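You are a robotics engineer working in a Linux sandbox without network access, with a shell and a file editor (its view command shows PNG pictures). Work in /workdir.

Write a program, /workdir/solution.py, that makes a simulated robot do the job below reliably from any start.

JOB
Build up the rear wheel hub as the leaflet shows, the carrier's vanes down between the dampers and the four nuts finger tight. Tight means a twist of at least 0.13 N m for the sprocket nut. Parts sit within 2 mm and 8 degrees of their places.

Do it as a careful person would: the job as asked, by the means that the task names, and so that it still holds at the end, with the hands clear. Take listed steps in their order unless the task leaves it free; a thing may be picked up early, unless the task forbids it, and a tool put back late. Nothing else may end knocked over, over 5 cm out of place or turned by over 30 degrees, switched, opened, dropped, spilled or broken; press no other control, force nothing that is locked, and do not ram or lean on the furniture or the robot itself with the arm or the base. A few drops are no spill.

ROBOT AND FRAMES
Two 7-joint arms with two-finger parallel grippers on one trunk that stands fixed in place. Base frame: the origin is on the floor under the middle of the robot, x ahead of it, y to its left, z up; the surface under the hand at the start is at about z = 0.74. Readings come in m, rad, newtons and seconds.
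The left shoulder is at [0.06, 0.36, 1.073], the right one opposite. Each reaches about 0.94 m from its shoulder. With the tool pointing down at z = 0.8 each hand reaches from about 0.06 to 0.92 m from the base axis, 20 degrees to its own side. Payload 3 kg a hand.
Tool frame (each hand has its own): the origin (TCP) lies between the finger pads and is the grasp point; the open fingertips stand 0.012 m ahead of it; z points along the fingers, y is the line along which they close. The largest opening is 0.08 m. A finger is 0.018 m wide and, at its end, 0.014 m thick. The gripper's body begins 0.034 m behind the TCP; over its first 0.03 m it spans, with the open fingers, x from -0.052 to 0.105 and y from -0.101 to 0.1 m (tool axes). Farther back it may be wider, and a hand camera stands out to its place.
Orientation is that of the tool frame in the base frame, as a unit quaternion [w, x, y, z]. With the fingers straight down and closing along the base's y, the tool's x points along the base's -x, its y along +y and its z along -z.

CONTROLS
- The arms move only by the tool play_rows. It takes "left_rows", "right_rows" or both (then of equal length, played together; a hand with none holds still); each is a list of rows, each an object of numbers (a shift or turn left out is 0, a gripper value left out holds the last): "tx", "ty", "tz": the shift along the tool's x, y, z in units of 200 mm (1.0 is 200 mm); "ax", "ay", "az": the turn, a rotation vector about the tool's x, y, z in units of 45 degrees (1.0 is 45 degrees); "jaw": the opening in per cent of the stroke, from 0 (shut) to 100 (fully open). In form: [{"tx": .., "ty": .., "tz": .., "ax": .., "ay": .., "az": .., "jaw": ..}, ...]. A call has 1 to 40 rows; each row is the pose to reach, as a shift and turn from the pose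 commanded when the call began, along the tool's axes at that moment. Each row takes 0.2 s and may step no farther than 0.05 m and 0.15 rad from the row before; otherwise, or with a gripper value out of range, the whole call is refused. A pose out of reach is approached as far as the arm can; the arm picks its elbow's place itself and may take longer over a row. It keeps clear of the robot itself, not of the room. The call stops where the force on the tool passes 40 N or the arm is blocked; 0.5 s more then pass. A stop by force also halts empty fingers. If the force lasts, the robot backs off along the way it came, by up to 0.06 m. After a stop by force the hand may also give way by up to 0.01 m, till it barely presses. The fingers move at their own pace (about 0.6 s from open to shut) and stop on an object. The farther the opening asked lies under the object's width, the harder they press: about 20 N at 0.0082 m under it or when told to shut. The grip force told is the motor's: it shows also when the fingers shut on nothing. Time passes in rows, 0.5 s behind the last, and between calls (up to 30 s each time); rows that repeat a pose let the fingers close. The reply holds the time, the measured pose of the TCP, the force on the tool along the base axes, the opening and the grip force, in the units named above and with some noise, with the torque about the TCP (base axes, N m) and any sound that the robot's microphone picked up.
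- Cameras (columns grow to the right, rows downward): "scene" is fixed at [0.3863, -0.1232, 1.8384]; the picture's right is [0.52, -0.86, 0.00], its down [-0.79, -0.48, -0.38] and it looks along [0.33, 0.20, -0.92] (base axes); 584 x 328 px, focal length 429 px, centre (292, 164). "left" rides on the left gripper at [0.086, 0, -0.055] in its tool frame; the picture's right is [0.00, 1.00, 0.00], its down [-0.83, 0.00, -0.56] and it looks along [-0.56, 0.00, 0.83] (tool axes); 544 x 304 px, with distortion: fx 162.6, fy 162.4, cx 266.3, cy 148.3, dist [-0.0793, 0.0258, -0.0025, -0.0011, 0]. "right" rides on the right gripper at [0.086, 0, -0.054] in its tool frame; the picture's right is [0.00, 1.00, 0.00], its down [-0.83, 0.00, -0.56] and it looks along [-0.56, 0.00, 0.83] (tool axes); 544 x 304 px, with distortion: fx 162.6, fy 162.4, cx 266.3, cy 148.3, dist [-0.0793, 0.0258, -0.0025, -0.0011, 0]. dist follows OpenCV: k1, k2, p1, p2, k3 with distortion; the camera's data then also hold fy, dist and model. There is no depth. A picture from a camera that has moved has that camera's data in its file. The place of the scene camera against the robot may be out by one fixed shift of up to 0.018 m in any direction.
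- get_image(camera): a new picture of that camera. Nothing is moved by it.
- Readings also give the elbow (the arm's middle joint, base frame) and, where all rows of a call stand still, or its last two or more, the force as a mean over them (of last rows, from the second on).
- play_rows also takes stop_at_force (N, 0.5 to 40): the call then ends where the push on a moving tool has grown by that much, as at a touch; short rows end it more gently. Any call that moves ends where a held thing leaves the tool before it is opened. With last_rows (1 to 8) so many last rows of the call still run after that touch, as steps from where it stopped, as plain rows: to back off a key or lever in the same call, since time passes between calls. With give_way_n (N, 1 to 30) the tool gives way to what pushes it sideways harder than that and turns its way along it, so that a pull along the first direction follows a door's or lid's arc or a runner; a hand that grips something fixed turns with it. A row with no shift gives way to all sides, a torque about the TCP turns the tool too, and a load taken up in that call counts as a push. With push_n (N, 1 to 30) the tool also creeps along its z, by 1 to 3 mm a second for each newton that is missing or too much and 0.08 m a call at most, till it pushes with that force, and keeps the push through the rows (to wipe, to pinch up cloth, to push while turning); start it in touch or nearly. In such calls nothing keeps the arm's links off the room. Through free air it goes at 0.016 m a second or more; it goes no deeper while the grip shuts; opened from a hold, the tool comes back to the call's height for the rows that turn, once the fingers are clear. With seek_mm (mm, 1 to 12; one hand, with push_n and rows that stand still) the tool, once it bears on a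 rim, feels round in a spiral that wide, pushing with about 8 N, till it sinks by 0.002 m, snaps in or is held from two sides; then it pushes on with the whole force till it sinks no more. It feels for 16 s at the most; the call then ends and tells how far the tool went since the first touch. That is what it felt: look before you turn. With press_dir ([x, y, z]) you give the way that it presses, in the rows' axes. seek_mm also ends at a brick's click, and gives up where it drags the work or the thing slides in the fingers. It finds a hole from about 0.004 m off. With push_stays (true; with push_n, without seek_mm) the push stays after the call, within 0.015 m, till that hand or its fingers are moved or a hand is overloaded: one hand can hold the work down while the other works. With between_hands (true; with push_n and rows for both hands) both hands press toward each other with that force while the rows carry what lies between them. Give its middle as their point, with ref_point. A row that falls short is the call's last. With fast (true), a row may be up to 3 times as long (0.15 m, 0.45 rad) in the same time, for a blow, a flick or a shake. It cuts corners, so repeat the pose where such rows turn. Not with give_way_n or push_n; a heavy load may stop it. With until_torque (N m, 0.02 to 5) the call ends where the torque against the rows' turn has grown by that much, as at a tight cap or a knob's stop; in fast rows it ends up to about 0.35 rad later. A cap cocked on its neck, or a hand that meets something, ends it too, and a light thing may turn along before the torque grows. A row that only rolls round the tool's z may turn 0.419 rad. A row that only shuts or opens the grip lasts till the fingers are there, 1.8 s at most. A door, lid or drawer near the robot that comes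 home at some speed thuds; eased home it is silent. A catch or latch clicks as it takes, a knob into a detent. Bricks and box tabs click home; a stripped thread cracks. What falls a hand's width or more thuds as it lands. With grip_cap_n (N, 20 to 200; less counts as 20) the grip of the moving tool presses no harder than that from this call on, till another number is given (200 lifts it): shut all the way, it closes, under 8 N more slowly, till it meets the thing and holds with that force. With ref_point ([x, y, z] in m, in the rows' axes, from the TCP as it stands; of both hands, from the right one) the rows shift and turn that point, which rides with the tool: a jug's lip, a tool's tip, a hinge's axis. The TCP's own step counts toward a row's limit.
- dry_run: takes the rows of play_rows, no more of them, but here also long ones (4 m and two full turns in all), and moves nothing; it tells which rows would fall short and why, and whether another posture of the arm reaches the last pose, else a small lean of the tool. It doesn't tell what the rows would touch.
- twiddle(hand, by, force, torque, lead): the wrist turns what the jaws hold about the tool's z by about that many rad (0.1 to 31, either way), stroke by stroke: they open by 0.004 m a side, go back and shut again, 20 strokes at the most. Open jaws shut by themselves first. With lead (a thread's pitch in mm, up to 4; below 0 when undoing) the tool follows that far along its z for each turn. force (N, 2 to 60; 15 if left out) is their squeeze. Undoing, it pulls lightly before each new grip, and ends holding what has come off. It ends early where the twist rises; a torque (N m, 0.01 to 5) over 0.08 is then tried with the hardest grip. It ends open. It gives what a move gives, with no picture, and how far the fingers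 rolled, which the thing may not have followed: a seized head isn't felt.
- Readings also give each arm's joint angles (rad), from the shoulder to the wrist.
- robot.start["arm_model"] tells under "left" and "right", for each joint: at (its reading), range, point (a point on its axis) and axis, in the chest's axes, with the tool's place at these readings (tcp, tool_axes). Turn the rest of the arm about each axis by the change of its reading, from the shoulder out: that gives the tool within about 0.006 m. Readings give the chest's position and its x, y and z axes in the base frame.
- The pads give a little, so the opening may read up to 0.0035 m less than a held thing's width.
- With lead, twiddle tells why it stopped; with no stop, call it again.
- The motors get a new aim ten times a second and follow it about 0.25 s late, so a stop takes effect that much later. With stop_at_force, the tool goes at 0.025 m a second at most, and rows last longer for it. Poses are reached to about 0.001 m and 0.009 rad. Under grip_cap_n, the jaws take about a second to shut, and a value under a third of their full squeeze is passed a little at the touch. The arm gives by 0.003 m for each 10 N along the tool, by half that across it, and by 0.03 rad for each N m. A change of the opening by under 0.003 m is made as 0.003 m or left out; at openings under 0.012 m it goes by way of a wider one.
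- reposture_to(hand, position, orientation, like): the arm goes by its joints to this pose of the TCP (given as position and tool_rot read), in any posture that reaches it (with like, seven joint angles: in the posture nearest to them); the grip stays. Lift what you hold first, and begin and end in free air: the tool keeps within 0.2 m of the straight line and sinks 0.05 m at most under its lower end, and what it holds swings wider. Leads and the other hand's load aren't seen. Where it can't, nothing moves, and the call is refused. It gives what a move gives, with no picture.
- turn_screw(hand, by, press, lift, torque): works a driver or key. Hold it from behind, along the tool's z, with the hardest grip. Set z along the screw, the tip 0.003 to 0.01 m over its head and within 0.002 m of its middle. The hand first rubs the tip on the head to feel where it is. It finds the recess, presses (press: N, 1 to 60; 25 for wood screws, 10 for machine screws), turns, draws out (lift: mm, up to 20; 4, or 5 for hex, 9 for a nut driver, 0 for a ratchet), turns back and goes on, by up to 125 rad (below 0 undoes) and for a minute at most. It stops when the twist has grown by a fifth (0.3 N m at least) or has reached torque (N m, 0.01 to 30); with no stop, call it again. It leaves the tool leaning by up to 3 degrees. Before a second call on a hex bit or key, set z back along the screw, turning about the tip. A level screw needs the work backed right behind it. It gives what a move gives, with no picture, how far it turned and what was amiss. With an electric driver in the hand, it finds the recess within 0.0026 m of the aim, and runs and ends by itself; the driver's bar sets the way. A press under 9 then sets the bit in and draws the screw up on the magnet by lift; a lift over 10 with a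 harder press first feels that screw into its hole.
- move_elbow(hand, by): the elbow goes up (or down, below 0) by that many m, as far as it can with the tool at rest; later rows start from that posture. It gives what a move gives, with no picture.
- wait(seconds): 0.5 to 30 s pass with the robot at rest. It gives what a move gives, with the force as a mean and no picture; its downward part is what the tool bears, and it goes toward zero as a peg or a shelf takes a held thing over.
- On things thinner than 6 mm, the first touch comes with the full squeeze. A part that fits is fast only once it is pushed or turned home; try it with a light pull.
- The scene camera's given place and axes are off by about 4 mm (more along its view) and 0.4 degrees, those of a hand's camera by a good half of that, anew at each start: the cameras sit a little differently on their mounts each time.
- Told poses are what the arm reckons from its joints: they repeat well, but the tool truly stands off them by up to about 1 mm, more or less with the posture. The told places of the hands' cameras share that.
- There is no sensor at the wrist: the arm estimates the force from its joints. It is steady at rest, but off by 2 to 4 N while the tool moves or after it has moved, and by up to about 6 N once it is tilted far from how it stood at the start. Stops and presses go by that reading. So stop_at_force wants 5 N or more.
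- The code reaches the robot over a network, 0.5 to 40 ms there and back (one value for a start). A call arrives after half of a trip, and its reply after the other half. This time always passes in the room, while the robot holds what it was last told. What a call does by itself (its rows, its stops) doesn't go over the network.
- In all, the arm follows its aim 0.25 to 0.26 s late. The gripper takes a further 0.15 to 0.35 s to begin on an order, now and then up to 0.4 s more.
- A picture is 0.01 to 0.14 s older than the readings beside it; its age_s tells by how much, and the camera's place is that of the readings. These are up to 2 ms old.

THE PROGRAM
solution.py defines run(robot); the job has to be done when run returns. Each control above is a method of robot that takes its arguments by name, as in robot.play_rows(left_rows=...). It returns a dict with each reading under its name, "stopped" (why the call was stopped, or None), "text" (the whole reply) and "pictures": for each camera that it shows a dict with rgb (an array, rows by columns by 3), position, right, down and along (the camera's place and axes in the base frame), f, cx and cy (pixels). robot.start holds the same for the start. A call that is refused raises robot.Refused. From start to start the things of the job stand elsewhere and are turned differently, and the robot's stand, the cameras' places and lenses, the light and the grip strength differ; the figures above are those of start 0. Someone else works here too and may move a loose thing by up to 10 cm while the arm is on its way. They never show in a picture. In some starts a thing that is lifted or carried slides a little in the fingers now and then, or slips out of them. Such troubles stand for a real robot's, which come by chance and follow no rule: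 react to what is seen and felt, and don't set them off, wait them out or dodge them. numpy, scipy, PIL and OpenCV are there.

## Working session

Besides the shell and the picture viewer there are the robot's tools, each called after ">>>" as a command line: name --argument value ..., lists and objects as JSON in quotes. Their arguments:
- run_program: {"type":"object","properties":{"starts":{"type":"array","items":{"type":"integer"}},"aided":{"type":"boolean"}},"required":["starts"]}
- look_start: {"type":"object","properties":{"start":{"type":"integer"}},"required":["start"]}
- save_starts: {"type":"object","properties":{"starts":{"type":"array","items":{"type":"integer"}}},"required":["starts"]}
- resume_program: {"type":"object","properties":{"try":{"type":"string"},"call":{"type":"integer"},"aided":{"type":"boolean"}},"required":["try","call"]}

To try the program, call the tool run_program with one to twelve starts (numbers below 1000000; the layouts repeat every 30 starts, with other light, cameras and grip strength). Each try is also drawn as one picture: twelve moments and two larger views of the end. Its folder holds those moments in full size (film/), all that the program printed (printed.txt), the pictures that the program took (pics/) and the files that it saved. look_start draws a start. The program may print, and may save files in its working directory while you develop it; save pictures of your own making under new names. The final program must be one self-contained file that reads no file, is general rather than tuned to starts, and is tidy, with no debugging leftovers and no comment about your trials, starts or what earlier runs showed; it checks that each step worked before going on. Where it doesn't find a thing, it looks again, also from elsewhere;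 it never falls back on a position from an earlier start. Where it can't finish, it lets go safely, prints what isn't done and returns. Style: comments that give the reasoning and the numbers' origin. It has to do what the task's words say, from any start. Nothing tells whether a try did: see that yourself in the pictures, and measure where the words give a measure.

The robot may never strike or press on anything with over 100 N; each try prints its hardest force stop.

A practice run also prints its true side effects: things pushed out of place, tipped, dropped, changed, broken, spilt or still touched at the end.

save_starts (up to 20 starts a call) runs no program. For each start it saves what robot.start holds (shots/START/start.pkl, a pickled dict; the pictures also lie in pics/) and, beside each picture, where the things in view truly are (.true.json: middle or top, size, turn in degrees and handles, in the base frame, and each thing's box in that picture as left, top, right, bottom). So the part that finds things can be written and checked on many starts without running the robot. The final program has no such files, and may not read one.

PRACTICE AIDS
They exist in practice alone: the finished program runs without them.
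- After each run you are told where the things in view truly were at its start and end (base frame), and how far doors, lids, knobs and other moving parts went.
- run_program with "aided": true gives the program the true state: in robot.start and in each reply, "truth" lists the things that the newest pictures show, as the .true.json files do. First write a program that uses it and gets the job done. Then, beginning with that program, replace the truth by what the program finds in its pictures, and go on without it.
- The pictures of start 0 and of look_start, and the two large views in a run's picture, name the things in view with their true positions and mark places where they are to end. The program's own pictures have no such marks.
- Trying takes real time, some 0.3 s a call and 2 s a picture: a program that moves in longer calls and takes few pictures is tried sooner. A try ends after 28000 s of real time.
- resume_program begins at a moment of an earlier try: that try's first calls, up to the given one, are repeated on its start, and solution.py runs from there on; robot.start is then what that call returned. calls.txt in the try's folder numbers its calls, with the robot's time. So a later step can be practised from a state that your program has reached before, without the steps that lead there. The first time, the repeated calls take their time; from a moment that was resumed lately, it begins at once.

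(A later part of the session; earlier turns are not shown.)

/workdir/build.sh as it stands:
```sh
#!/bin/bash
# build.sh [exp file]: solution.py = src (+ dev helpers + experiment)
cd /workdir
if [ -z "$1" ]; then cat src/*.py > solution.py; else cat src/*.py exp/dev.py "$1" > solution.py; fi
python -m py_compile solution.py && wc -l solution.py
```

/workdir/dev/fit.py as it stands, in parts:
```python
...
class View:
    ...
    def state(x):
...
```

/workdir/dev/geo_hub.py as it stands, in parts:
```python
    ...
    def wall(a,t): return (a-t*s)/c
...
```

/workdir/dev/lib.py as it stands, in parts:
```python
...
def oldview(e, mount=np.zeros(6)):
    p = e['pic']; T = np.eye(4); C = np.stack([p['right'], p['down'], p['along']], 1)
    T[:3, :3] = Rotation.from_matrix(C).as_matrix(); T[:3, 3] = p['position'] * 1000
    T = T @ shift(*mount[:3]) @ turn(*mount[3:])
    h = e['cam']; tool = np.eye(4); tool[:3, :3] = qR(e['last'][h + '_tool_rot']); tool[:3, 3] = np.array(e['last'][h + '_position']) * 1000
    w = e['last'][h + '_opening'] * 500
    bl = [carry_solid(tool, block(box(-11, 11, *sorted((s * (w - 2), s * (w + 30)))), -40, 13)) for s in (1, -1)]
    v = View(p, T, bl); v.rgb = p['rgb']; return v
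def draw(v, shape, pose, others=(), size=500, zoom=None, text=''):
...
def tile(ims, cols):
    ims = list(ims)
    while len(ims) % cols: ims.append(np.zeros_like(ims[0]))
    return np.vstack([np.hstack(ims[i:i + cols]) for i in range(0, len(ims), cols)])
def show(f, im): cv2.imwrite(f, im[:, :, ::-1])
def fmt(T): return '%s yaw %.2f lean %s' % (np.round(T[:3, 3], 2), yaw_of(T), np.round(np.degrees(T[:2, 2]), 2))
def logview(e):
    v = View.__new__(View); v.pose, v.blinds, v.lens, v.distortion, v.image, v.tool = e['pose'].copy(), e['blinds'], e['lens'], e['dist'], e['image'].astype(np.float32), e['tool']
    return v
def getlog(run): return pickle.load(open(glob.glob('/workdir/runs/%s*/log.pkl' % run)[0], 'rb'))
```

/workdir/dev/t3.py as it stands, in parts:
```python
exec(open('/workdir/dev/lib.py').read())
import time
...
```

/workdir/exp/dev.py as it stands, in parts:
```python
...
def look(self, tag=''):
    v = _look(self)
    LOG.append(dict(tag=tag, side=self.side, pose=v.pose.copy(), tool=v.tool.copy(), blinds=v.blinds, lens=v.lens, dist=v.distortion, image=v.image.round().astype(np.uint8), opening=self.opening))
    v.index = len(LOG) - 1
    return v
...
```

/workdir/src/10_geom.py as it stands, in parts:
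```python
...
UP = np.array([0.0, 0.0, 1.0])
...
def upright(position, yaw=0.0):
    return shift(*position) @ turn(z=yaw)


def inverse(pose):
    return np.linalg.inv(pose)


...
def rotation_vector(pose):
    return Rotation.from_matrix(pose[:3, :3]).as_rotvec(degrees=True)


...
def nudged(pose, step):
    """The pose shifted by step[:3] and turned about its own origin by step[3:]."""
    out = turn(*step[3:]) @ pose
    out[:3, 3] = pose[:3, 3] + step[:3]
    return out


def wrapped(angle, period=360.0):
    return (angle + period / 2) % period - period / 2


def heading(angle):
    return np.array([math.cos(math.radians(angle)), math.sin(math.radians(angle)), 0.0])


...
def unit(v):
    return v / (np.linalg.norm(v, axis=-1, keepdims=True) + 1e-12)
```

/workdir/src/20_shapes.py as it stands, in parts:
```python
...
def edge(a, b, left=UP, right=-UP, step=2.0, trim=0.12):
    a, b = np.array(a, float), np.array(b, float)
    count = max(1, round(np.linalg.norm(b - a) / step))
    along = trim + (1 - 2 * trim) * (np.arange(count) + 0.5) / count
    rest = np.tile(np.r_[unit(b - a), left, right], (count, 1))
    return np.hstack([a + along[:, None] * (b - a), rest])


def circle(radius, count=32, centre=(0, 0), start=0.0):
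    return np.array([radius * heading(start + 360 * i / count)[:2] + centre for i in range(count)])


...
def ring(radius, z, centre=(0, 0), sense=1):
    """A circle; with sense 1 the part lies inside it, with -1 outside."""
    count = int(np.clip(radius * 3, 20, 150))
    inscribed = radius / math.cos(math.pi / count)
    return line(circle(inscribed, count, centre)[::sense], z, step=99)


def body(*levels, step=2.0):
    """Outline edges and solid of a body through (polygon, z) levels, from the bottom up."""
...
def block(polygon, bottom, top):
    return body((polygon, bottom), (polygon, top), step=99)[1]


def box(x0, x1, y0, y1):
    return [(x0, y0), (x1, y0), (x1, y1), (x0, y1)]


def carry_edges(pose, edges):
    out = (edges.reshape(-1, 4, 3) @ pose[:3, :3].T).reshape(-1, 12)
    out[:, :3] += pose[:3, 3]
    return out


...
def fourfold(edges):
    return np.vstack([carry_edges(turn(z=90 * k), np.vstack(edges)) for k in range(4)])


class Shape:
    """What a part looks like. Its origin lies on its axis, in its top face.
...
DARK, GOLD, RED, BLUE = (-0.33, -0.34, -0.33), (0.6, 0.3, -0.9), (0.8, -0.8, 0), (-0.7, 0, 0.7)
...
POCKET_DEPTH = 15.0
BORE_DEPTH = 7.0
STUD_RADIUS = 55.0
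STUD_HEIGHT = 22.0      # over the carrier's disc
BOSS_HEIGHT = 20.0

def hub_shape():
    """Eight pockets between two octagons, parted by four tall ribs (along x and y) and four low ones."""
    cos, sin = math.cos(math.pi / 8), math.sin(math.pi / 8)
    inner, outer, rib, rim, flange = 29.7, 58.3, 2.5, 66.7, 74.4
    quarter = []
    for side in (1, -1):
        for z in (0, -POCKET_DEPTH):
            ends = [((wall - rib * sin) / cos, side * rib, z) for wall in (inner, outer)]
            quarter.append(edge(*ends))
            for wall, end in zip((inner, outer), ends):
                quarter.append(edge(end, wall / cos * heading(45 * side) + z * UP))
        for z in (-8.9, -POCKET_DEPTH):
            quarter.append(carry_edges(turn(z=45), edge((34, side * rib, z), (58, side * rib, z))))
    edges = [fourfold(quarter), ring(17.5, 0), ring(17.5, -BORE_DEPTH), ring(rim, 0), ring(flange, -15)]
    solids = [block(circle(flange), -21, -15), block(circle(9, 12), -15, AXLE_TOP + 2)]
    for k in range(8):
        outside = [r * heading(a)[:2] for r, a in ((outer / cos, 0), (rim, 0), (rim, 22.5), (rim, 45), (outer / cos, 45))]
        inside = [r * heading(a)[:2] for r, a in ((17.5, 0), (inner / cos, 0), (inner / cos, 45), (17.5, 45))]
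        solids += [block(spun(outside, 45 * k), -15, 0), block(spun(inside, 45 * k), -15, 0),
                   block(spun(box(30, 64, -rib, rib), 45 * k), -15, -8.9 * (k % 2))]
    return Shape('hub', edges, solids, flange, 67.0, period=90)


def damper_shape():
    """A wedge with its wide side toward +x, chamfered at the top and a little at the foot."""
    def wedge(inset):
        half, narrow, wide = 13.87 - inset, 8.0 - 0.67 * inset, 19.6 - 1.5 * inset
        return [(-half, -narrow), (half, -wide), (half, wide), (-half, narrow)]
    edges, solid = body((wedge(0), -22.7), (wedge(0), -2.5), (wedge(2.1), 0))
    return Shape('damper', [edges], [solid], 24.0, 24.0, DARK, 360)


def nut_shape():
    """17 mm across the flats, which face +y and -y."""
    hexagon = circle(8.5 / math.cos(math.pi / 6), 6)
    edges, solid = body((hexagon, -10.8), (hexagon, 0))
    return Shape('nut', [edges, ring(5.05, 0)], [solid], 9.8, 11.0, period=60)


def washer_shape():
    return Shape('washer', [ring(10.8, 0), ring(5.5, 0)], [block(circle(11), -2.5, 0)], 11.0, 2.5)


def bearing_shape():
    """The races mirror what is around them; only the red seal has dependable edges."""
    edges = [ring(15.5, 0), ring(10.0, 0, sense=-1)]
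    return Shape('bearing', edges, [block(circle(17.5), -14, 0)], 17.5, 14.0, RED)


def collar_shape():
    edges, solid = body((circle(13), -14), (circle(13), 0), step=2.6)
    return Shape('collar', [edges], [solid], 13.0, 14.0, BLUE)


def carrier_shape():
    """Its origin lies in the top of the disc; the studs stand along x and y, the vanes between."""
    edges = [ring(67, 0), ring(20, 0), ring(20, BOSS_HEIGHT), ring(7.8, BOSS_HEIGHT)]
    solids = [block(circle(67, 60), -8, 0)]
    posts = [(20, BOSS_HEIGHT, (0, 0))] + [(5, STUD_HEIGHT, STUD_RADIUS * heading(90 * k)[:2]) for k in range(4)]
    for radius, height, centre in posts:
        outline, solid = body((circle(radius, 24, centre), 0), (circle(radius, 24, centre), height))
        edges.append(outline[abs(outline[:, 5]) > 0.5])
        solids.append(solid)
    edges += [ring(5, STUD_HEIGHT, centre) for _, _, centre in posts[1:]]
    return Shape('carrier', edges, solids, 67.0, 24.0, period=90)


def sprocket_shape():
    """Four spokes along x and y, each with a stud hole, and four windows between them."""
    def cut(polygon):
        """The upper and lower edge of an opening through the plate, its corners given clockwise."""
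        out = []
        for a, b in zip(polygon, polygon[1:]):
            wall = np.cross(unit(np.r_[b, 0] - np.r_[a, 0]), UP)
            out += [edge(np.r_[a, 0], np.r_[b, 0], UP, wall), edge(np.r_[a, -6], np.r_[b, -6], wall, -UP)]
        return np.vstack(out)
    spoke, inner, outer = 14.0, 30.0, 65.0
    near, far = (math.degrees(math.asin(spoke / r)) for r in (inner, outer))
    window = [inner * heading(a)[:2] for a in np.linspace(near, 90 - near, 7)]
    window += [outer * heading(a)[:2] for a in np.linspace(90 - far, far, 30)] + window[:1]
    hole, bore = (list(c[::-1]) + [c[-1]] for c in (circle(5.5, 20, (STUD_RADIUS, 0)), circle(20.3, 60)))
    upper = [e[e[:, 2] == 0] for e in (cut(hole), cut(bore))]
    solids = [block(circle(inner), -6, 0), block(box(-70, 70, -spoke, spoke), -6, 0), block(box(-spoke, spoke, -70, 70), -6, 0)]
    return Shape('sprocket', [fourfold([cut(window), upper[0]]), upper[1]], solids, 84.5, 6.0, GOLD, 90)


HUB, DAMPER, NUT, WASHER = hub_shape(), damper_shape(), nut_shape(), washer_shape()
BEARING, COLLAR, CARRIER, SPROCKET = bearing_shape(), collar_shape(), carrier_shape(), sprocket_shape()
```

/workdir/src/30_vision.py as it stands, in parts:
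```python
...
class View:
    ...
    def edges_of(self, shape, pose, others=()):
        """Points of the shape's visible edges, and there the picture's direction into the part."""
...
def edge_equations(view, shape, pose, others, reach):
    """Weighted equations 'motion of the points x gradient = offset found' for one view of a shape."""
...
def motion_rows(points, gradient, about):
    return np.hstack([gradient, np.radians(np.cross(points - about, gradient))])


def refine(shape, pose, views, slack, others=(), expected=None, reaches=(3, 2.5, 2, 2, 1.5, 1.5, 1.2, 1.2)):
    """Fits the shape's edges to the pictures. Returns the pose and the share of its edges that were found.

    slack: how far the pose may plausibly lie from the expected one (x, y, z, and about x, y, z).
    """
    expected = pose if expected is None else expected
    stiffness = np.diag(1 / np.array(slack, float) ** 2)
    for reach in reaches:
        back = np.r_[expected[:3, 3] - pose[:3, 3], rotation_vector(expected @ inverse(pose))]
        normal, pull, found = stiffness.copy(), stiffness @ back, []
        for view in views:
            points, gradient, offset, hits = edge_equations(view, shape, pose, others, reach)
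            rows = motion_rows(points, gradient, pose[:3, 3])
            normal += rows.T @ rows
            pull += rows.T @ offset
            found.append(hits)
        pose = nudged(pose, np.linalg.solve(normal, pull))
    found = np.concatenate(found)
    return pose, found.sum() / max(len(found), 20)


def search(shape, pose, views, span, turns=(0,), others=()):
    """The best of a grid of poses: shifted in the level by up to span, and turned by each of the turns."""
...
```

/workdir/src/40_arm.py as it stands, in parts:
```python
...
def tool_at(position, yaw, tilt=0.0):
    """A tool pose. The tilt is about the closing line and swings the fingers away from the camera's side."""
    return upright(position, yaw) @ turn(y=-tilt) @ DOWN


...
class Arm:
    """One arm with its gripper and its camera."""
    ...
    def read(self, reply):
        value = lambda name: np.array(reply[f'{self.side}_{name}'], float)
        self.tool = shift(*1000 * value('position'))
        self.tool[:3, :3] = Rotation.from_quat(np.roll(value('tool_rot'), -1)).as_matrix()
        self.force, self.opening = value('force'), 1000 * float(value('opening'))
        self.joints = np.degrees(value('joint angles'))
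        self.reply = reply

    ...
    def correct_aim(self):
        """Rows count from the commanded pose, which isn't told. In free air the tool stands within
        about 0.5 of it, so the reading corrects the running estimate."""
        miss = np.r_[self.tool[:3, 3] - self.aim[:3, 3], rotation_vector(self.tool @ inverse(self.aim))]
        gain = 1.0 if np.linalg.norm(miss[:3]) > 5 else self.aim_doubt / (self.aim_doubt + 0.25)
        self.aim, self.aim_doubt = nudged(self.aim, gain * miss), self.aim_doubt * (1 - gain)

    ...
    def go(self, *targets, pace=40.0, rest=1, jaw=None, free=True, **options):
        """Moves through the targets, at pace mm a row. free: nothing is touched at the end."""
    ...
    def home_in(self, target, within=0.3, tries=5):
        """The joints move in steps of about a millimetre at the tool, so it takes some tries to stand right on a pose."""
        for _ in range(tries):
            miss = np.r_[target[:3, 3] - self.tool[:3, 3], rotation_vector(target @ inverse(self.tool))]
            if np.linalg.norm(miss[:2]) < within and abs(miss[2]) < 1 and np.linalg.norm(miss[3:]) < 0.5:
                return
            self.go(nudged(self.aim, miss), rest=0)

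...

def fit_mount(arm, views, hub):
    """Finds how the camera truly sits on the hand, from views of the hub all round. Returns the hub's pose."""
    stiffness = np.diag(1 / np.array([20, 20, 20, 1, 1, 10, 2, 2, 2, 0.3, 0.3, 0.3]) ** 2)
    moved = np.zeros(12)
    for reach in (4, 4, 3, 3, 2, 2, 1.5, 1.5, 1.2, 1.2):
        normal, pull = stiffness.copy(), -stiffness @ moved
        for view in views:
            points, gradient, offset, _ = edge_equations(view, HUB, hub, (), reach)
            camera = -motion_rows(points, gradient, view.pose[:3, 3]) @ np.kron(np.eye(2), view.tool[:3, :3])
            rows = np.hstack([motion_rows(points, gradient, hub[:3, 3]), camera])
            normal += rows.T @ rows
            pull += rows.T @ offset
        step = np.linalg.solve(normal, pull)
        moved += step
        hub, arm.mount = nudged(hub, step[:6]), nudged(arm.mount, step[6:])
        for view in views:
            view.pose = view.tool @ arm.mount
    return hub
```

```bash
cd /workdir; python - <<'E'
import re
s=open('src/20_shapes.py').read()
s=s.replace('''def hub_shape():''','''def hub_shape(inner=29.7, outer=58.3, rib=2.5, rim=66.7, flange=74.4, ledge=15.0, low=8.9, floor=14.7, bore=17.5, seat=6.8):''')
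s=s.replace("    inner, outer, rib, rim, flange = 29.7, 58.3, 2.5, 66.7, 74.4\n","")
s=s.replace("for z in (0, -POCKET_DEPTH):","for z in (0, -floor):").replace("for z in (-8.9, -POCKET_DEPTH):","for z in (-low, -floor):")
s=s.replace("ring(17.5, 0), ring(17.5, -BORE_DEPTH), ring(rim, 0), ring(flange, -15)]","ring(bore, 0), ring(bore, -seat), ring(rim, 0), ring(flange, -ledge)]")
s=s.replace("block(circle(flange), -21, -15)","block(circle(flange), -21, -max(ledge, floor))").replace("((17.5, 0), (inner / cos, 0), (inner / cos, 45), (17.5, 45))","((bore, 0), (inner / cos, 0), (inner / cos, 45), (bore, 45))").replace("-8.9 * (k % 2)","-low * (k % 2)")
s=s.replace("def damper_shape():","def damper_shape(length=27.7, narrow=16.0, wide=39.2, wall=22.7, bevel=2.5, inset=2.1):")
s=s.replace('''    def wedge(inset):
        half, narrow, wide = 13.87 - inset, 8.0 - 0.67 * inset, 19.6 - 1.5 * inset
        return [(-half, -narrow), (half, -wide), (half, wide), (-half, narrow)]
    edges, solid = body((wedge(0), -22.7), (wedge(0), -2.5), (wedge(2.1), 0))''','''    def wedge(less):
        x, near, far = length / 2 - less, narrow / 2 - 0.67 * less, wide / 2 - 1.5 * less
        return [(-x, -near), (x, -far), (x, far), (-x, near)]
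    edges, solid = body((wedge(0), -wall), (wedge(0), -bevel), (wedge(inset), 0))''')
s=s.replace("def nut_shape():","def nut_shape(flats=17.0, height=10.8, bore=5.05):").replace("circle(8.5 / math","circle(flats / 2 / math").replace("(hexagon, -10.8)","(hexagon, -height)").replace("ring(5.05, 0)","ring(bore, 0)")
s=s.replace("def washer_shape():","def washer_shape(radius=10.8, bore=5.5):").replace("ring(10.8, 0), ring(5.5, 0)","ring(radius, 0), ring(bore, 0)")
s=s.replace("def bearing_shape():","def bearing_shape(outer=15.5, inner=10.0):").replace("ring(15.5, 0), ring(10.0, 0, sense=-1)","ring(outer, 0), ring(inner, 0, sense=-1)")
s=s.replace("def collar_shape():","def collar_shape(radius=13.0, height=14.0, bore=7.8):").replace("body((circle(13), -14), (circle(13), 0), step=2.6)","body((circle(radius), -height), (circle(radius), 0), step=2.6)")
s=s.replace("def carrier_shape():","def carrier_shape(disc=67.0, boss=20.0, rise=20.0, bore=7.8, stud=5.0, reach=55.0, tall=22.0):")
s=s.replace("[ring(67, 0), ring(20, 0), ring(20, BOSS_HEIGHT), ring(7.8, BOSS_HEIGHT)]","[ring(disc, 0), ring(boss, 0), ring(boss, rise), ring(bore, rise)]").replace("circle(67, 60)","circle(disc, 60)")
s=s.replace("[(20, BOSS_HEIGHT, (0, 0))] + [(5, STUD_HEIGHT, STUD_RADIUS * heading","[(boss, rise, (0, 0))] + [(stud, tall, reach * heading").replace("ring(5, STUD_HEIGHT, centre)","ring(stud, tall, centre)")
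s=s.replace("def sprocket_shape():","def sprocket_shape(spoke=14.0, inner=32.0, outer=67.5, thick=6.0, hole=5.5, reach=55.0, bore=20.3):").replace("    spoke, inner, outer = 14.0, 30.0, 65.0\n","")
s=s.replace("np.r_[a, -6], np.r_[b, -6]","np.r_[a, -thick], np.r_[b, -thick]")
s=s.replace('''    hole, bore = (list(c[::-1]) + [c[-1]] for c in (circle(5.5, 20, (STUD_RADIUS, 0)), circle(20.3, 60)))
    upper = [e[e[:, 2] == 0] for e in (cut(hole), cut(bore))]''','''    holes = [cut([*c[::-1], c[-1]]) for c in (circle(hole, 20, (reach, 0)), circle(bore, 60))]
    upper = [edges[edges[:, 2] == 0] for edges in holes]''')
open('src/20_shapes.py','w').write(s)
s=open('src/40_arm.py').read()
i=s.index('def fit_mount')
s=s[:i]+'''def fit_mount(arm, views, hub):
    """Finds how the camera truly sits on the hand, from views of the hub all round. Returns the hub's pose.

    Each view alone puts the hub somewhere else; the mount is what makes them agree.
    """
    normal = np.diag(1 / np.array([20, 20, 20, 1, 1, 10, 2, 2, 2, 0.3, 0.3, 0.3]) ** 2)
    pull = np.zeros(12)
    for view in views:
        seen, _ = refine(HUB, search(HUB, hub, [view], 7, range(-4, 5, 2)), [view], (10, 10, 10, 1, 1, 10))
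        points, gradient, offset, _ = edge_equations(view, HUB, seen, (), 1.2)
        part = motion_rows(points, gradient, seen[:3, 3])
        camera = -motion_rows(points, gradient, view.pose[:3, 3]) @ np.kron(np.eye(2), view.tool[:3, :3])
        rows = np.hstack([part, camera])
        normal += rows.T @ rows
        pull += rows.T @ (offset + part @ difference(seen, hub))
    step = np.linalg.solve(normal, pull)
    arm.mount = nudged(arm.mount, step[6:])
    for view in views:
        view.pose = view.tool @ arm.mount
    return nudged(hub, step[:6])
'''
s=s.replace("np.r_[self.tool[:3, 3] - self.aim[:3, 3], rotation_vector(self.tool @ inverse(self.aim))]","difference(self.tool, self.aim)").replace("np.r_[target[:3, 3] - self.tool[:3, 3], rotation_vector(target @ inverse(self.tool))]","difference(target, self.tool)")
open('src/40_arm.py','w').write(s)
s=open('src/30_vision.py').read()
s=s.replace("        back = np.r_[expected[:3, 3] - pose[:3, 3], rotation_vector(expected @ inverse(pose))]\n","").replace("stiffness @ back","stiffness @ difference(expected, pose)")
open('src/30_vision.py','w').write(s)
s=open('src/10_geom.py').read()
s=s.replace('''def wrapped(''','''def difference(pose, other):
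    """The step that nudges the other pose onto this one."""
    return np.r_[pose[:3, 3] - other[:3, 3], rotation_vector(pose @ inverse(other))]


def wrapped(''')
open('src/10_geom.py','w').write(s)
E
cat > dev/ba.py <<'E'
exec(open('/workdir/dev/lib.py').read())
import inspect
def mask_of(v, shape, pose, others=()):
    edges = carry_edges(pose, shape.edges); P, _ = v.edges_of(shape, pose, others)
    d = {tuple(p): i for i, p in enumerate(edges[:, :3])}
    return np.array([d[tuple(p)] for p in P], int)
def ba(objs, views, fixed={}, iters=(3,3,2,2,2,1.5,1.5,1.2,1.2,1.2), zfix={}):
    """objs: [builder, pose, [view idx]]; views carry .cam (mount group) and .tool"""
    builders = list({o[0]: 0 for o in objs}); par = {b: {k: p.default for k, p in inspect.signature(b).parameters.items()} for b in builders}
    col = {}; n = 0
    for b in builders:
        for k in par[b]:
            if k not in fixed.get(b.__name__, ()): col[b, k] = n; n += 1
    sig = [1.5] * n
    def add(key, s):
        nonlocal n; col[key] = n; n += 6; sig.extend(s)
    for i in range(len(objs)): add(('o', i), [20, 20, zfix.get(i, 20), 1, 1, 10])
    for c in {v.cam for v in views}: add(('m', c), [3, 3, 3, .4, .4, .4])
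    for i in range(len(views)): add(('v', i), [.2, .2, .2, .08, .08, .08])
    S = np.diag(1 / np.array(sig) ** 2); x = np.zeros(n)
    for it, reach in enumerate(iters):
        shapes = {b: b(**par[b]) for b in builders}
        dP = {}
        for (b, k) in [c for c in col if c[0] in builders]:
            for eps in (1e-3, -1e-3):
                e = b(**{**par[b], k: par[b][k] + eps}).edges
                if e.shape == shapes[b].edges.shape: dP[b, k] = (e[:, :3] - shapes[b].edges[:, :3]) / eps; break
        N = S.copy(); g = -S @ x; Q = {}
        for oi, o in enumerate(objs):
            b, pose, idx = o[:3]; sh = shapes[b]
            for vi in idx:
                v = views[vi]; T = pose
                others = o[3] if len(o) > 3 else ()
                if it == 0: T, _ = refine(sh, search(sh, pose, [v], 6), [v], (5, 5, 2, .5, .5, 3), others)
                P, gr, off, hit = edge_equations(v, sh, T, others, reach if it else 2); m = mask_of(v, sh, T, others)
                if not len(P): continue
                A = np.zeros((len(P), n)); c = col['o', oi]; A[:, c:c + 6] = motion_rows(P, gr, T[:3, 3])
                off = off + A[:, c:c + 6] @ difference(T, pose)
                cam = -motion_rows(P, gr, v.pose[:3, 3]); c = col['v', vi]; A[:, c:c + 6] = cam
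                c = col['m', v.cam]; A[:, c:c + 6] = cam @ np.kron(np.eye(2), v.tool[:3, :3])
                for k in par[b]:
                    if (b, k) in dP: A[:, col[b, k]] = ((dP[b, k][m] @ T[:3, :3].T) * gr).sum(1)
                N += A.T @ A; g += A.T @ off; Q[oi, vi] = hit.mean()
        d = np.linalg.solve(N, g); x += d
        for (b, k) in dP: par[b][k] += d[col[b, k]]
        for oi, o in enumerate(objs): c = col['o', oi]; o[1] = nudged(o[1], d[c:c + 6])
        for vi, v in enumerate(views):
            c = col['m', v.cam]; R = v.tool[:3, :3]; s = np.r_[R @ d[c:c + 3], R @ d[c + 3:c + 6]]; c = col['v', vi]
            v.pose = nudged(v.pose, s + d[c:c + 6])
    sd = np.sqrt(np.diag(np.linalg.inv(N)))
    for b in builders: print(b.__name__, ', '.join('%s=%.2f(%.2f)' % (k, p, sd[col[b, k]] if (b, k) in col else 0) for k, p in par[b].items()))
    for oi, o in enumerate(objs): print(o[0].__name__, fmt(o[1]), [round(float(Q.get((oi, vi), 0)), 2) for vi in o[2]])
    for c in sorted({v.cam for v in views}): print('mount', c, x[col['m', c]:][:6].round(2), sd[col['m', c]:][:6].round(2))
    print('view sd', np.std([x[col['v', i]:][:6] for i in range(len(views))], 0).round(3))
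    return {b: b(**par[b]) for b in builders}
E
cat > dev/t4.py <<'E'
exec(open('/workdir/dev/ba.py').read())
old=pickle.load(open('runs/008_start0/log.pkl','rb')); new=getlog('011'); st=pickle.load(open('runs/011_start0/state.pkl','rb'))
views=[]
told={'left':st['tl'],'right':st['tr']}
for e in old:
    v=oldview(e); v.cam=e['cam']; T=v.pose@inverse(told[v.cam]); T[:3,3]=np.array(e['last'][v.cam+'_position'])*1000; v.tool=T; v.pose=T@told[v.cam]; views.append(v)
n0=len(views)
for e in new:
    v=logview(e); v.cam=e['side']; v.pose=v.tool@told[v.cam]; views.append(v)
N=lambda *a:[n0+i for i in a]
objs=[[hub_shape,upright((680,63,809),1),list(range(8))+N(0,1,2,3)],[hub_shape,upright((680,63,809),1),N(4,5,6,7)],
[damper_shape,upright((694,310.5,770),7),[8,9,10,11,12]],[damper_shape,upright((694,379,770),-6),[8,9,10,11]],[damper_shape,upright((694,242,770),-2),[8,9,11,12]],[damper_shape,upright((626,310.5,770),7),[8,9,10]],
[washer_shape,upright((824,314,756)),[13,14,15,16,17]],[washer_shape,upright((824,374,756)),[14,15,16,17]],[washer_shape,upright((824,254,756)),[15,16,17]],
[nut_shape,upright((762,374.5,756.5),0),[13,14,15]],[nut_shape,upright((769,332.3,756.5),0),[13,14,15]],[nut_shape,upright((751,266,756.5),-9),[13,14,15]],
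[carrier_shape,upright((676,-152,770)),[23,24,25,26,34]+N(8,9,10,11)],[sprocket_shape,upright((805,-284,772)),[27,28,29,30]+N(12,13,14,15)],[bearing_shape,upright((635,-308,760)),[31,32,33]+N(16,17,18,19)],[collar_shape,upright((912,-254,756)),N(15,21)]]
sh=ba(objs,views)
ims=[draw(views[vi],sh[objs[oi][0]],objs[oi][1],size=450) for oi,vi in [(0,n0),(1,n0+5),(12,n0+8),(12,34),(13,n0+12),(14,n0+17),(15,n0+21),(15,n0+15)]]
show('tmp/a.png',tile(ims,4))
E
time python dev/t4.py
```

```text
hub_shape inner=29.79(0.06), outer=58.51(0.11), rib=2.31(0.02), rim=66.56(0.12), flange=74.79(0.14), ledge=15.02(0.09), low=8.95(0.06), floor=14.72(0.06), bore=17.54(0.05), seat=6.85(0.30)
damper_shape length=27.69(0.12), narrow=16.07(0.15), wide=39.20(0.15), wall=22.45(0.33), bevel=2.25(0.32), inset=1.68(0.33)
washer_shape radius=10.75(0.05), bore=5.47(0.04)
nut_shape flats=16.94(0.11), height=10.93(0.18), bore=5.06(0.05)
carrier_shape disc=66.26(0.14), boss=20.16(0.05), rise=18.93(0.10), bore=7.66(0.07), stud=4.93(0.03), reach=54.38(0.12), tall=20.88(0.11)
sprocket_shape spoke=13.74(0.04), inner=31.13(0.09), outer=66.11(0.15), thick=4.89(0.11), hole=5.09(0.05), reach=54.28(0.13), bore=20.52(0.07)
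bearing_shape outer=14.86(0.06), inner=10.02(0.05)
collar_shape radius=12.13(0.26), height=13.31(0.98), bore=7.80(1.50)
hub_shape [679.09  62.33 808.76] yaw 1.33 lean [ 0.18 -0.05] [0.71, 0.75, 0.86, 0.87, 0.86, 0.82, 0.77, 0.7, 0.75, 0.78, 0.79, 0.76]
hub_shape [680.02  62.71 804.44] yaw 1.54 lean [-0.04 -0.04] [0.74, 0.72, 0.75, 0.82]
damper_shape [694.48 310.3  769.9 ] yaw 6.86 lean [ 0.2  -0.12] [1.0, 1.0, 1.0, 1.0, 1.0]
damper_shape [694.62 378.65 770.18] yaw -6.09 lean [0.28 0.01] [1.0, 1.0, 1.0, 1.0]
damper_shape [694.38 241.95 769.86] yaw -1.60 lean [0.02 0.28] [1.0, 0.92, 0.89, 1.0]
damper_shape [626.3  310.46 770.11] yaw 6.97 lean [0.65 0.07] [1.0, 1.0, 0.98]
washer_shape [824.58 313.94 756.56] yaw -0.01 lean [0.04 0.38] [0.85, 0.88, 0.92, 0.92, 1.0]
washer_shape [824.69 374.12 756.57] yaw 0.02 lean [ 0.59 -0.38] [1.0, 0.79, 0.7, 0.81]
washer_shape [824.45 253.54 756.37] yaw -0.03 lean [0.11 0.75] [1.0, 1.0, 0.96]
nut_shape [762.49 374.28 756.95] yaw -0.16 lean [0.08 0.  ] [0.95, 0.97, 1.0]
nut_shape [769.38 332.14 756.9 ] yaw -3.78 lean [-0.18 -0.04] [0.62, 0.65, 0.77]
nut_shape [751.23 265.81 756.91] yaw -12.78 lean [-0.26 -0.51] [1.0, 0.95, 1.0]
carrier_shape [ 675.98 -151.94  765.23] yaw -0.35 lean [ 0.07 -0.27] [0.82, 0.76, 0.71, 0.73, 0.55, 0.76, 0.71, 0.82, 0.76]
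sprocket_shape [ 805.05 -283.82  767.11] yaw -0.41 lean [0.01 0.04] [0.75, 0.89, 0.91, 0.88, 0.66, 0.81, 0.9, 0.82]
bearing_shape [ 635.06 -307.71  754.89] yaw -0.01 lean [ 0.4  -0.02] [0.93, 1.0, 1.0, 0.92, 0.99, 0.97, 0.93]
collar_shape [ 913.04 -252.38  750.11] yaw -1.97 lean [-0.16 -0.05] [0.5, 0.76]
mount left [-0.27  0.02  0.3  -0.11 -0.25 -0.14] [0.25 0.25 2.64 0.03 0.04 0.13]
mount right [ 1.42 -1.79  6.34  0.04  0.04 -0.06] [0.19 0.2  1.79 0.04 0.05 0.12]
view sd [0.053 0.055 0.077 0.021 0.02  0.017]
real	0m47.188s
user	1m5.287s
sys	0m0.632s
```

View /workdir/tmp/a.png

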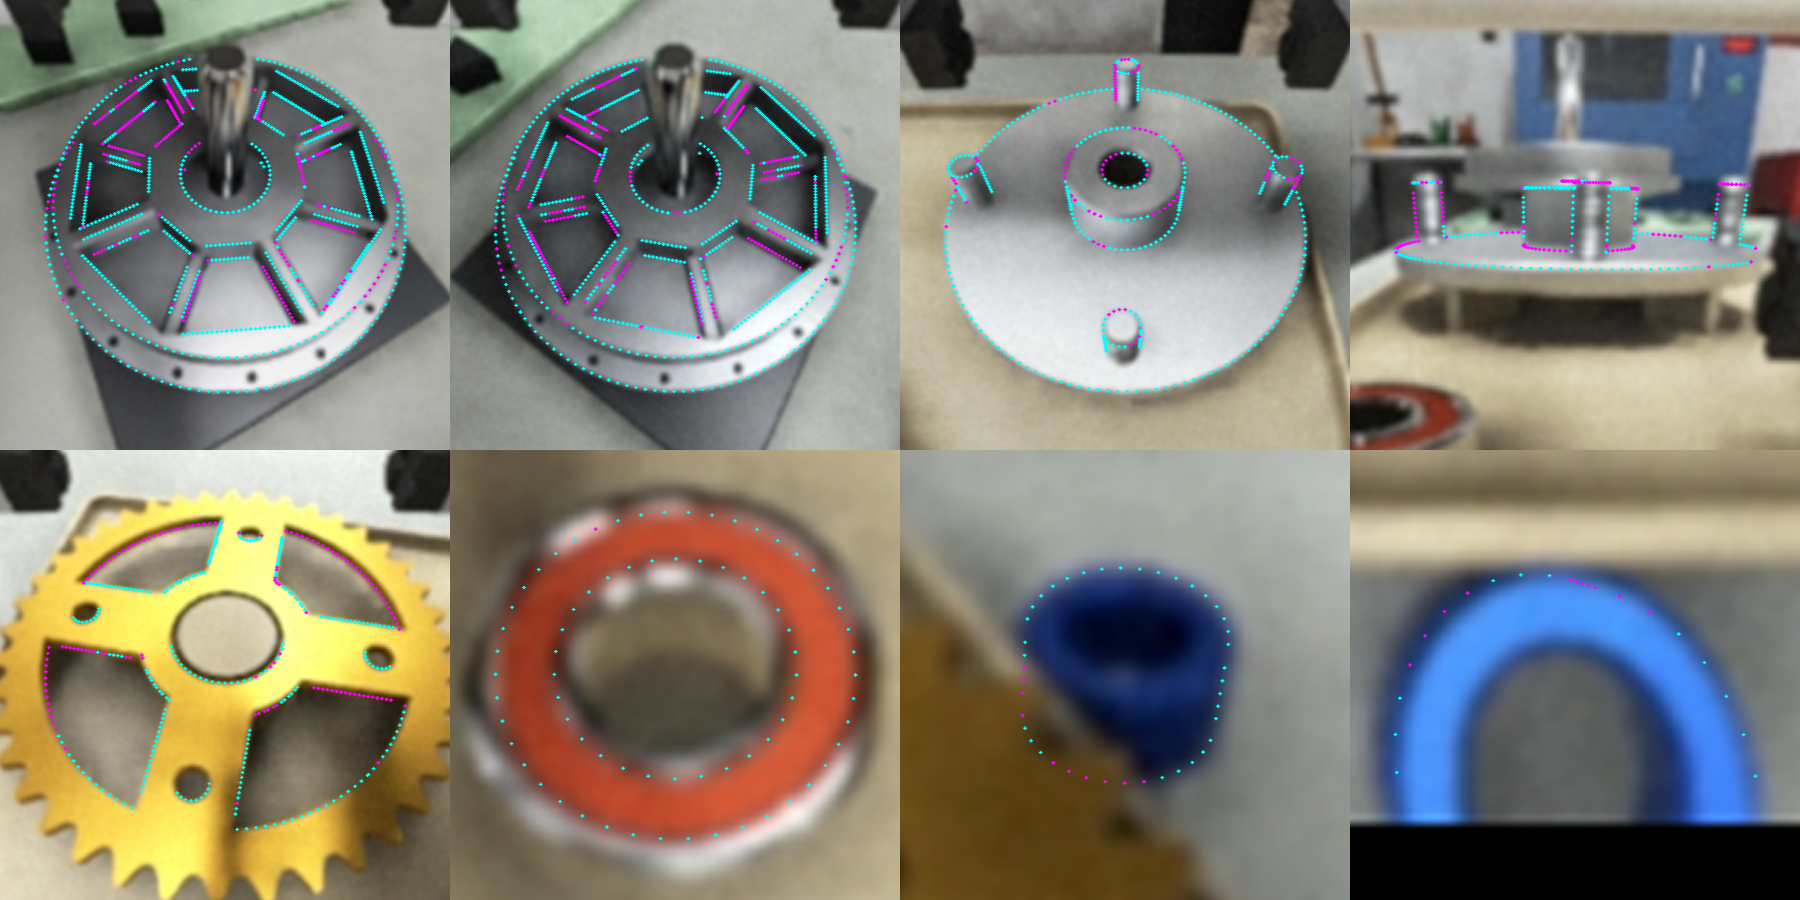

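```bash
cd /workdir; tail -2 runs/011_start0/calls.txt; cat > exp/e2.py <<'E'
def body_(robot):
    L, R = Arm(robot, 'left'), Arm(robot, 'right')
    def sweep(a, name, p, yaw, up):
        for dx, dy, dz in ((0, -70, 0), (0, 70, 0), (0, 0, 0), (50, 0, 0), (-50, 0, 0), (0, 0, 60)):
            a.go(tool_at(np.array(p) + dx * heading(yaw) + dy * heading(yaw + 90) + (up + dz) * UP, yaw), rest=3)
            a.look(name)
    sweep(R, 'carrier', (676, -152, 768), 0, 70 + 45)
    sweep(R, 'sprocket', (790, -284, 770), 0, 60)
    sweep(R, 'carrier', (676, -152, 768), -60, 70 + 45)
    sweep(R, 'hub', (680, 63, 807), 30, 80)
    R.go(tool_at((680, -250, 900), 0))
    sweep(L, 'hub', (680, 63, 807), -30, 80)
    L.go(tool_at((650, 400, 950), 0))
E
./build.sh exp/e2.py
```

```text
193 271.3 s get_image
194 273.7 s play_rows
619 solution.py
```

>>> resume_program --try "011_start0" --call 194

```text
start 0: the program ran to its end; ended at 335 s after 64 calls; force stops 0; side effects: none; picture: runs/012_start0/film.png
truly, at the start (base frame, m): rear wheel hub middle [0.833, 0.059, 0.803], turned -89.0 degrees; wheel bearing middle [0.635, -0.308, 0.751], turned -4.0 degrees; rubber damper middle [0.627, 0.447, 0.756], turned 0.0 degrees; rubber damper middle [0.627, 0.379, 0.756], turned -6.0 degrees; rubber damper middle [0.627, 0.311, 0.756], turned 7.0 degrees; rubber damper middle [0.627, 0.243, 0.756], turned -2.0 degrees; rubber damper middle [0.695, 0.447, 0.756], turned 0.0 degrees; rubber damper middle [0.695, 0.379, 0.756], turned -6.0 degrees; rubber damper middle [0.695, 0.311, 0.756], turned 7.0 degrees; rubber damper middle [0.695, 0.243, 0.756], turned -2.0 degrees; sprocket carrier middle [0.676, -0.152, 0.767], turned -90.0 degrees;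 gold sprocket middle [0.805, -0.284, 0.767], turned -90.0 degrees; steel washer middle [0.825, 0.435, 0.753], turned -90.0 degrees; steel washer middle [0.825, 0.375, 0.753], turned -90.0 degrees; steel washer middle [0.825, 0.315, 0.753], turned -90.0 degrees; steel washer middle [0.825, 0.255, 0.753], turned -90.0 degrees
truly, at the end (base frame, m): rear wheel hub middle [0.68, 0.063, 0.803], turned -89.0 degrees; wheel bearing middle [0.635, -0.308, 0.751], turned -4.0 degrees; rubber damper middle [0.627, 0.447, 0.756], turned 0.0 degrees; rubber damper middle [0.627, 0.379, 0.756], turned -6.0 degrees; rubber damper middle [0.627, 0.311, 0.756], turned 7.0 degrees; rubber damper middle [0.627, 0.243, 0.756], turned -2.0 degrees; rubber damper middle [0.695, 0.447, 0.756], turned 0.0 degrees; rubber damper middle [0.695, 0.379, 0.756], turned -6.0 degrees; rubber damper middle [0.695, 0.311, 0.756], turned 7.0 degrees; rubber damper middle [0.695, 0.243, 0.756], turned -2.0 degrees; sprocket carrier middle [0.676, -0.152, 0.767], turned -90.0 degrees; gold sprocket middle [0.805, -0.284, 0.767], turned -90.0 degrees; steel washer middle [0.825, 0.435, 0.753], turned -90.0 degrees; steel washer middle [0.825, 0.375, 0.753], turned -90.0 degrees; steel washer middle [0.825, 0.315, 0.753], turned -90.0 degrees; steel washer middle [0.825, 0.255, 0.753], turned -90.0 degrees
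[-0.  -0.1 -0.1] F [-1.2 -0.4  1.3] op 79.9/0   
  r t293.1 n6 [ 739.8 -284.   830.3] y-0.1 err [-0.2  0.   0.3] [ 0.   0.1 -0.1] F [ 0.2 -1.9 -0.1] op 79.9/0   
  r t294.7 n5 [ 789.7 -283.9  889.9] y-0.2 err [-0.3  0.1 -0.1] [ 0.   0.1 -0.2] F [-0.1 -1.1 -1.6] op 79.9/0   
  r t297.5 n11 [ 615.6 -187.4  883.2] y-59.7 err [ 0.2 -0.4  0.2] [-0.   0.2  0.3] F [-0.1  0.4 -0.2] op 79.9/0   
  r t299.4 n7 [ 736. -117.  883.] y-59.8 err [-0.6  0.   0. ] [ 0.1 -0.1  0.2] F [-1.4 -1.5  1.3] op 79.9/0   
  r t301.0 n5 [ 676.1 -151.9  883.1] y-59.8 err [0.1 0.1 0.1] [ 0.1 -0.1  0.2] F [-0.4 -0.3  0.6] op 79.9/0   
  r t302.6 n5 [ 701.1 -195.5  883.4] y-60.4 err [ 0.1 -0.2  0.4] [-0.2 -0.  -0.4] F [ 0.3 -0.4 -0.3] op 79.9/0   
  r t304.4 n6 [ 650.7 -109.3  883.1] y-60.0 err [-0.3 -0.6  0.1] [ 0.3 -0.  -0. ] F [ 0.3 -0.9 -0.2] op 79.9/0   
  r t305.9 n5 [ 676.1 -151.8  942.8] y-59.9 err [ 0.1  0.2 -0.2] [ 0.3 -0.   0.1] F [-0.7 -2.5 -0.3] op 79.9/0   
  r t309.5 n15 [714.9   2.3 887. ] y29.7 err [-0.1 -0.1  0. ] [-0.2 -0.2 -0.3] F [-1.3 -2.6  1. ] op 79.9/0   
  r t311.5 n7 [645.  123.6 887.2] y30.0 err [ 0.  -0.   0.2] [-0.1 -0.   0. ] F [ 1.1 -2.  -1.8] op 79.9/0   
  r t313.0 n5 [680.6  62.8 886.7] y30.0 err [ 0.6 -0.2 -0.3] [-0.1 -0.   0. ] F [-1.7 -2.   0.8] op 79.9/0   
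  r t314.6 n5 [723.6  87.8 886.3] y30.0 err [ 0.3 -0.2 -0.7] [-0.1 -0.   0. ] F [-0.8 -1.1  0.1] op 79.9/0   
  r t316.5 n6 [636.9  37.8 887.2] y30.0 err [ 0.2 -0.2  0.2] [-0.   0.1  0. ] F [-0.2 -0.8 -0.2] op 79.9/0   
  r t318.1 n5 [679.9  62.8 946.4] y30.1 err [-0.1 -0.2 -0.6] [-0.1  0.2  0.1] F [-1.7 -3.2  1.6] op 79.9/0   
  r t320.4 n9 [ 679.7 -250.5  899.2] y-0.1 err [-0.3 -0.5 -0.8] [ 0.2  0.2 -0.1] F [ 0.3 -0.5 -1.4] op 79.9/0   
  l t323.7 n14 [644.5   2.8 886.5] y-30.1 err [-0.5  0.4 -0.5] [ 0.2 -0.2 -0.1] F [-0.8 -2.1 -0.4] op 79.9/0   
  l t325.7 n7 [715.3 123.8 886.5] y-30.1 err [ 0.3  0.2 -0.5] [ 0.1 -0.  -0.1] F [-0.7  0.3  0.3] op 79.9/0   
  l t327.3 n5 [679.9  62.7 887.6] y-29.9 err [-0.1 -0.3  0.6] [-0.   0.   0.1] F [-1.2 -0.9  0. ] op 79.9/0   
  l t328.8 n5 [723.1  38.2 887.4] y-29.9 err [-0.2  0.2  0.4] [0.  0.  0.1] F [-1.  -1.  -1.5] op 79.9/0   
  l t330.6 n6 [636.8  87.8 886.8] y-29.9 err [ 0.1 -0.2 -0.2] [-0.2  0.2  0.1] F [-0.2  0.7  0. ] op 79.9/0   
  l t332.1 n5 [680.   62.9 946.7] y-29.9 err [ 0.  -0.1 -0.3] [-0.2  0.2  0.1] F [ 0.2  0.4 -1.3] op 79.9/0   
  l t334.7 n10 [650.3 400.6 950. ] y-0.1 err [0.3 0.6 0. ] [-0.1 -0.1 -0.1] F [-0.3 -1.5 -0.6] op 79.9/0
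```

```bash
cd /workdir; python - <<'E'
s=open('src/20_shapes.py').read()
i=s.index('def sprocket_shape'); j=s.index('HUB, DAMPER')
s=s[:i]+'''def sprocket_shape(spoke=13.7, inner=31.1, outer=66.1, hole=5.1, reach=54.4, bore=20.5):
    """Four spokes along x and y, each with a stud hole, and four windows between them.

    The walls of these openings are gold too, so only those rims count that hide their wall.
    """
    def rim(corners):
        corners = [np.r_[p, 0] for p in corners]
        return np.vstack([edge(a, b, UP, np.cross(unit(b - a), UP)) for a, b in zip(corners, corners[1:] + corners[:1])])
    near, far = (math.degrees(math.asin(spoke / r)) for r in (inner, outer))
    window = [inner * heading(a)[:2] for a in np.linspace(near, 90 - near, 7)]
    window += [outer * heading(a)[:2] for a in np.linspace(90 - far, far, 30)]
    edges = [fourfold([rim(window), rim(circle(hole, 20, (reach, 0))[::-1])]), rim(circle(bore, 60)[::-1])]
    solids = [block(outline, -6, 0) for outline in (circle(inner), box(-70, 70, -spoke, spoke), box(-spoke, spoke, -70, 70))]
    return Shape('sprocket', edges, solids, 84.5, 6.0, GOLD, 90)


'''+s[j:]
s=s.replace("disc=67.0, boss=20.0, rise=20.0, bore=7.8, stud=5.0, reach=55.0, tall=22.0","disc=66.3, boss=20.1, rise=19.0, bore=7.7, stud=5.0, reach=54.4, tall=21.0").replace("outer=15.5, inner=10.0","outer=14.9, inner=10.0")
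open('src/20_shapes.py','w').write(s)
s=open('dev/t4.py').read()
s=s.replace("N=lambda","n1=len(views)\nfor e in getlog('012'):\n    v=logview(e); v.cam=e['side']; v.pose=v.tool@told[v.cam]; views.append(v)\nM=lambda a,b:list(range(n1+a,n1+b))\nN=lambda")
s=s.replace("N(0,1,2,3)]","N(0,1,2,3)+M(24,30)]").replace("N(4,5,6,7)]","N(4,5,6,7)+M(18,24)]").replace("N(8,9,10,11)]","N(8,9,10,11)+M(0,6)+M(12,18)]").replace("N(12,13,14,15)]","N(12,13,14,15)+M(6,12)]").replace("N(16,17,18,19)]","N(16,17,18,19)+M(0,3)]")
open('dev/t4.py','w').write(s)
E
time python dev/t4.py
```

```text
hub_shape inner=29.72(0.03), outer=58.38(0.06), rib=2.22(0.01), rim=66.46(0.07), flange=74.63(0.07), ledge=15.04(0.07), low=8.99(0.05), floor=14.54(0.04), bore=17.53(0.03), seat=6.78(0.25)
damper_shape length=27.60(0.10), narrow=16.03(0.14), wide=39.08(0.12), wall=22.39(0.32), bevel=2.26(0.32), inset=1.69(0.32)
washer_shape radius=10.72(0.05), bore=5.45(0.04)
nut_shape flats=16.89(0.10), height=10.89(0.18), bore=5.04(0.05)
carrier_shape disc=66.12(0.06), boss=19.99(0.03), rise=19.16(0.08), bore=7.92(0.05), stud=4.81(0.02), reach=54.24(0.06), tall=20.71(0.08)
sprocket_shape spoke=13.65(0.03), inner=31.14(0.07), outer=65.64(0.08), hole=5.03(0.04), reach=54.05(0.08), bore=20.39(0.05)
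bearing_shape outer=14.81(0.04), inner=9.94(0.04)
collar_shape radius=12.06(0.26), height=13.32(1.00), bore=7.80(1.50)
hub_shape [679.04  62.32 808.96] yaw 1.19 lean [ 0.2  -0.07] [0.71, 0.74, 0.83, 0.84, 0.84, 0.8, 0.77, 0.7, 0.76, 0.77, 0.8, 0.77, 0.77, 0.78, 0.79, 0.85, 0.84, 0.76]
hub_shape [680.    62.63 803.67] yaw 1.35 lean [0.04 0.04] [0.74, 0.73, 0.77, 0.81, 0.7, 0.84, 0.76, 0.77, 0.69, 0.75]
damper_shape [694.51 310.3  770.2 ] yaw 6.78 lean [ 0.2  -0.14] [1.0, 1.0, 1.0, 1.0, 1.0]
damper_shape [694.75 378.44 770.45] yaw -6.17 lean [0.28 0.04] [1.0, 1.0, 1.0, 1.0]
damper_shape [694.31 242.16 770.16] yaw -1.69 lean [0.01 0.26] [1.0, 0.92, 0.89, 1.0]
damper_shape [626.56 310.56 770.44] yaw 6.87 lean [0.66 0.07] [1.0, 1.0, 0.98]
washer_shape [824.54 313.88 756.8 ] yaw -0.01 lean [0.03 0.41] [0.85, 0.9, 0.94, 0.94, 1.0]
washer_shape [824.74 373.9  756.78] yaw 0.01 lean [ 0.56 -0.38] [1.0, 0.77, 0.7, 0.79]
washer_shape [824.34 253.69 756.66] yaw -0.04 lean [0.13 0.74] [1.0, 1.0, 0.96]
nut_shape [762.69 374.16 757.18] yaw -0.29 lean [0.09 0.  ] [0.95, 0.95, 1.0]
nut_shape [769.51 332.11 757.14] yaw -3.72 lean [-0.17 -0.03] [0.62, 0.67, 0.75]
nut_shape [751.3  265.99 757.15] yaw -12.88 lean [-0.27 -0.52] [1.0, 0.95, 1.0]
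carrier_shape [ 675.92 -151.99  764.63] yaw -0.38 lean [ 0.18 -0.12] [0.81, 0.78, 0.69, 0.71, 0.6, 0.76, 0.71, 0.81, 0.75, 0.74, 0.76, 0.78, 0.79, 0.74, 0.8, 0.78, 0.78, 0.79, 0.75, 0.76, 0.78]
sprocket_shape [ 805.12 -283.95  766.49] yaw -0.46 lean [ 0.02 -0.  ] [0.95, 1.0, 0.98, 0.97, 0.95, 0.98, 0.98, 1.0, 0.98, 0.97, 0.99, 0.96, 0.89, 1.0]
bearing_shape [ 635.03 -307.75  753.99] yaw -0.08 lean [ 0.35 -0.2 ] [0.95, 1.0, 1.0, 0.96, 0.99, 0.99, 0.89, 1.0, 1.0, 1.0]
collar_shape [ 912.64 -252.81  749.75] yaw -1.86 lean [-0.12 -0.04] [0.5, 0.74]
mount left [-0.48  0.18  0.33 -0.12 -0.28 -0.06] [0.14 0.17 2.62 0.03 0.03 0.09]
mount right [ 1.32 -1.75  7.56 -0.01 -0.03 -0.  ] [0.1  0.1  1.57 0.03 0.03 0.05]
view sd [0.064 0.064 0.093 0.029 0.027 0.023]
real	1m5.166s
user	1m41.280s
sys	0m0.817s
```

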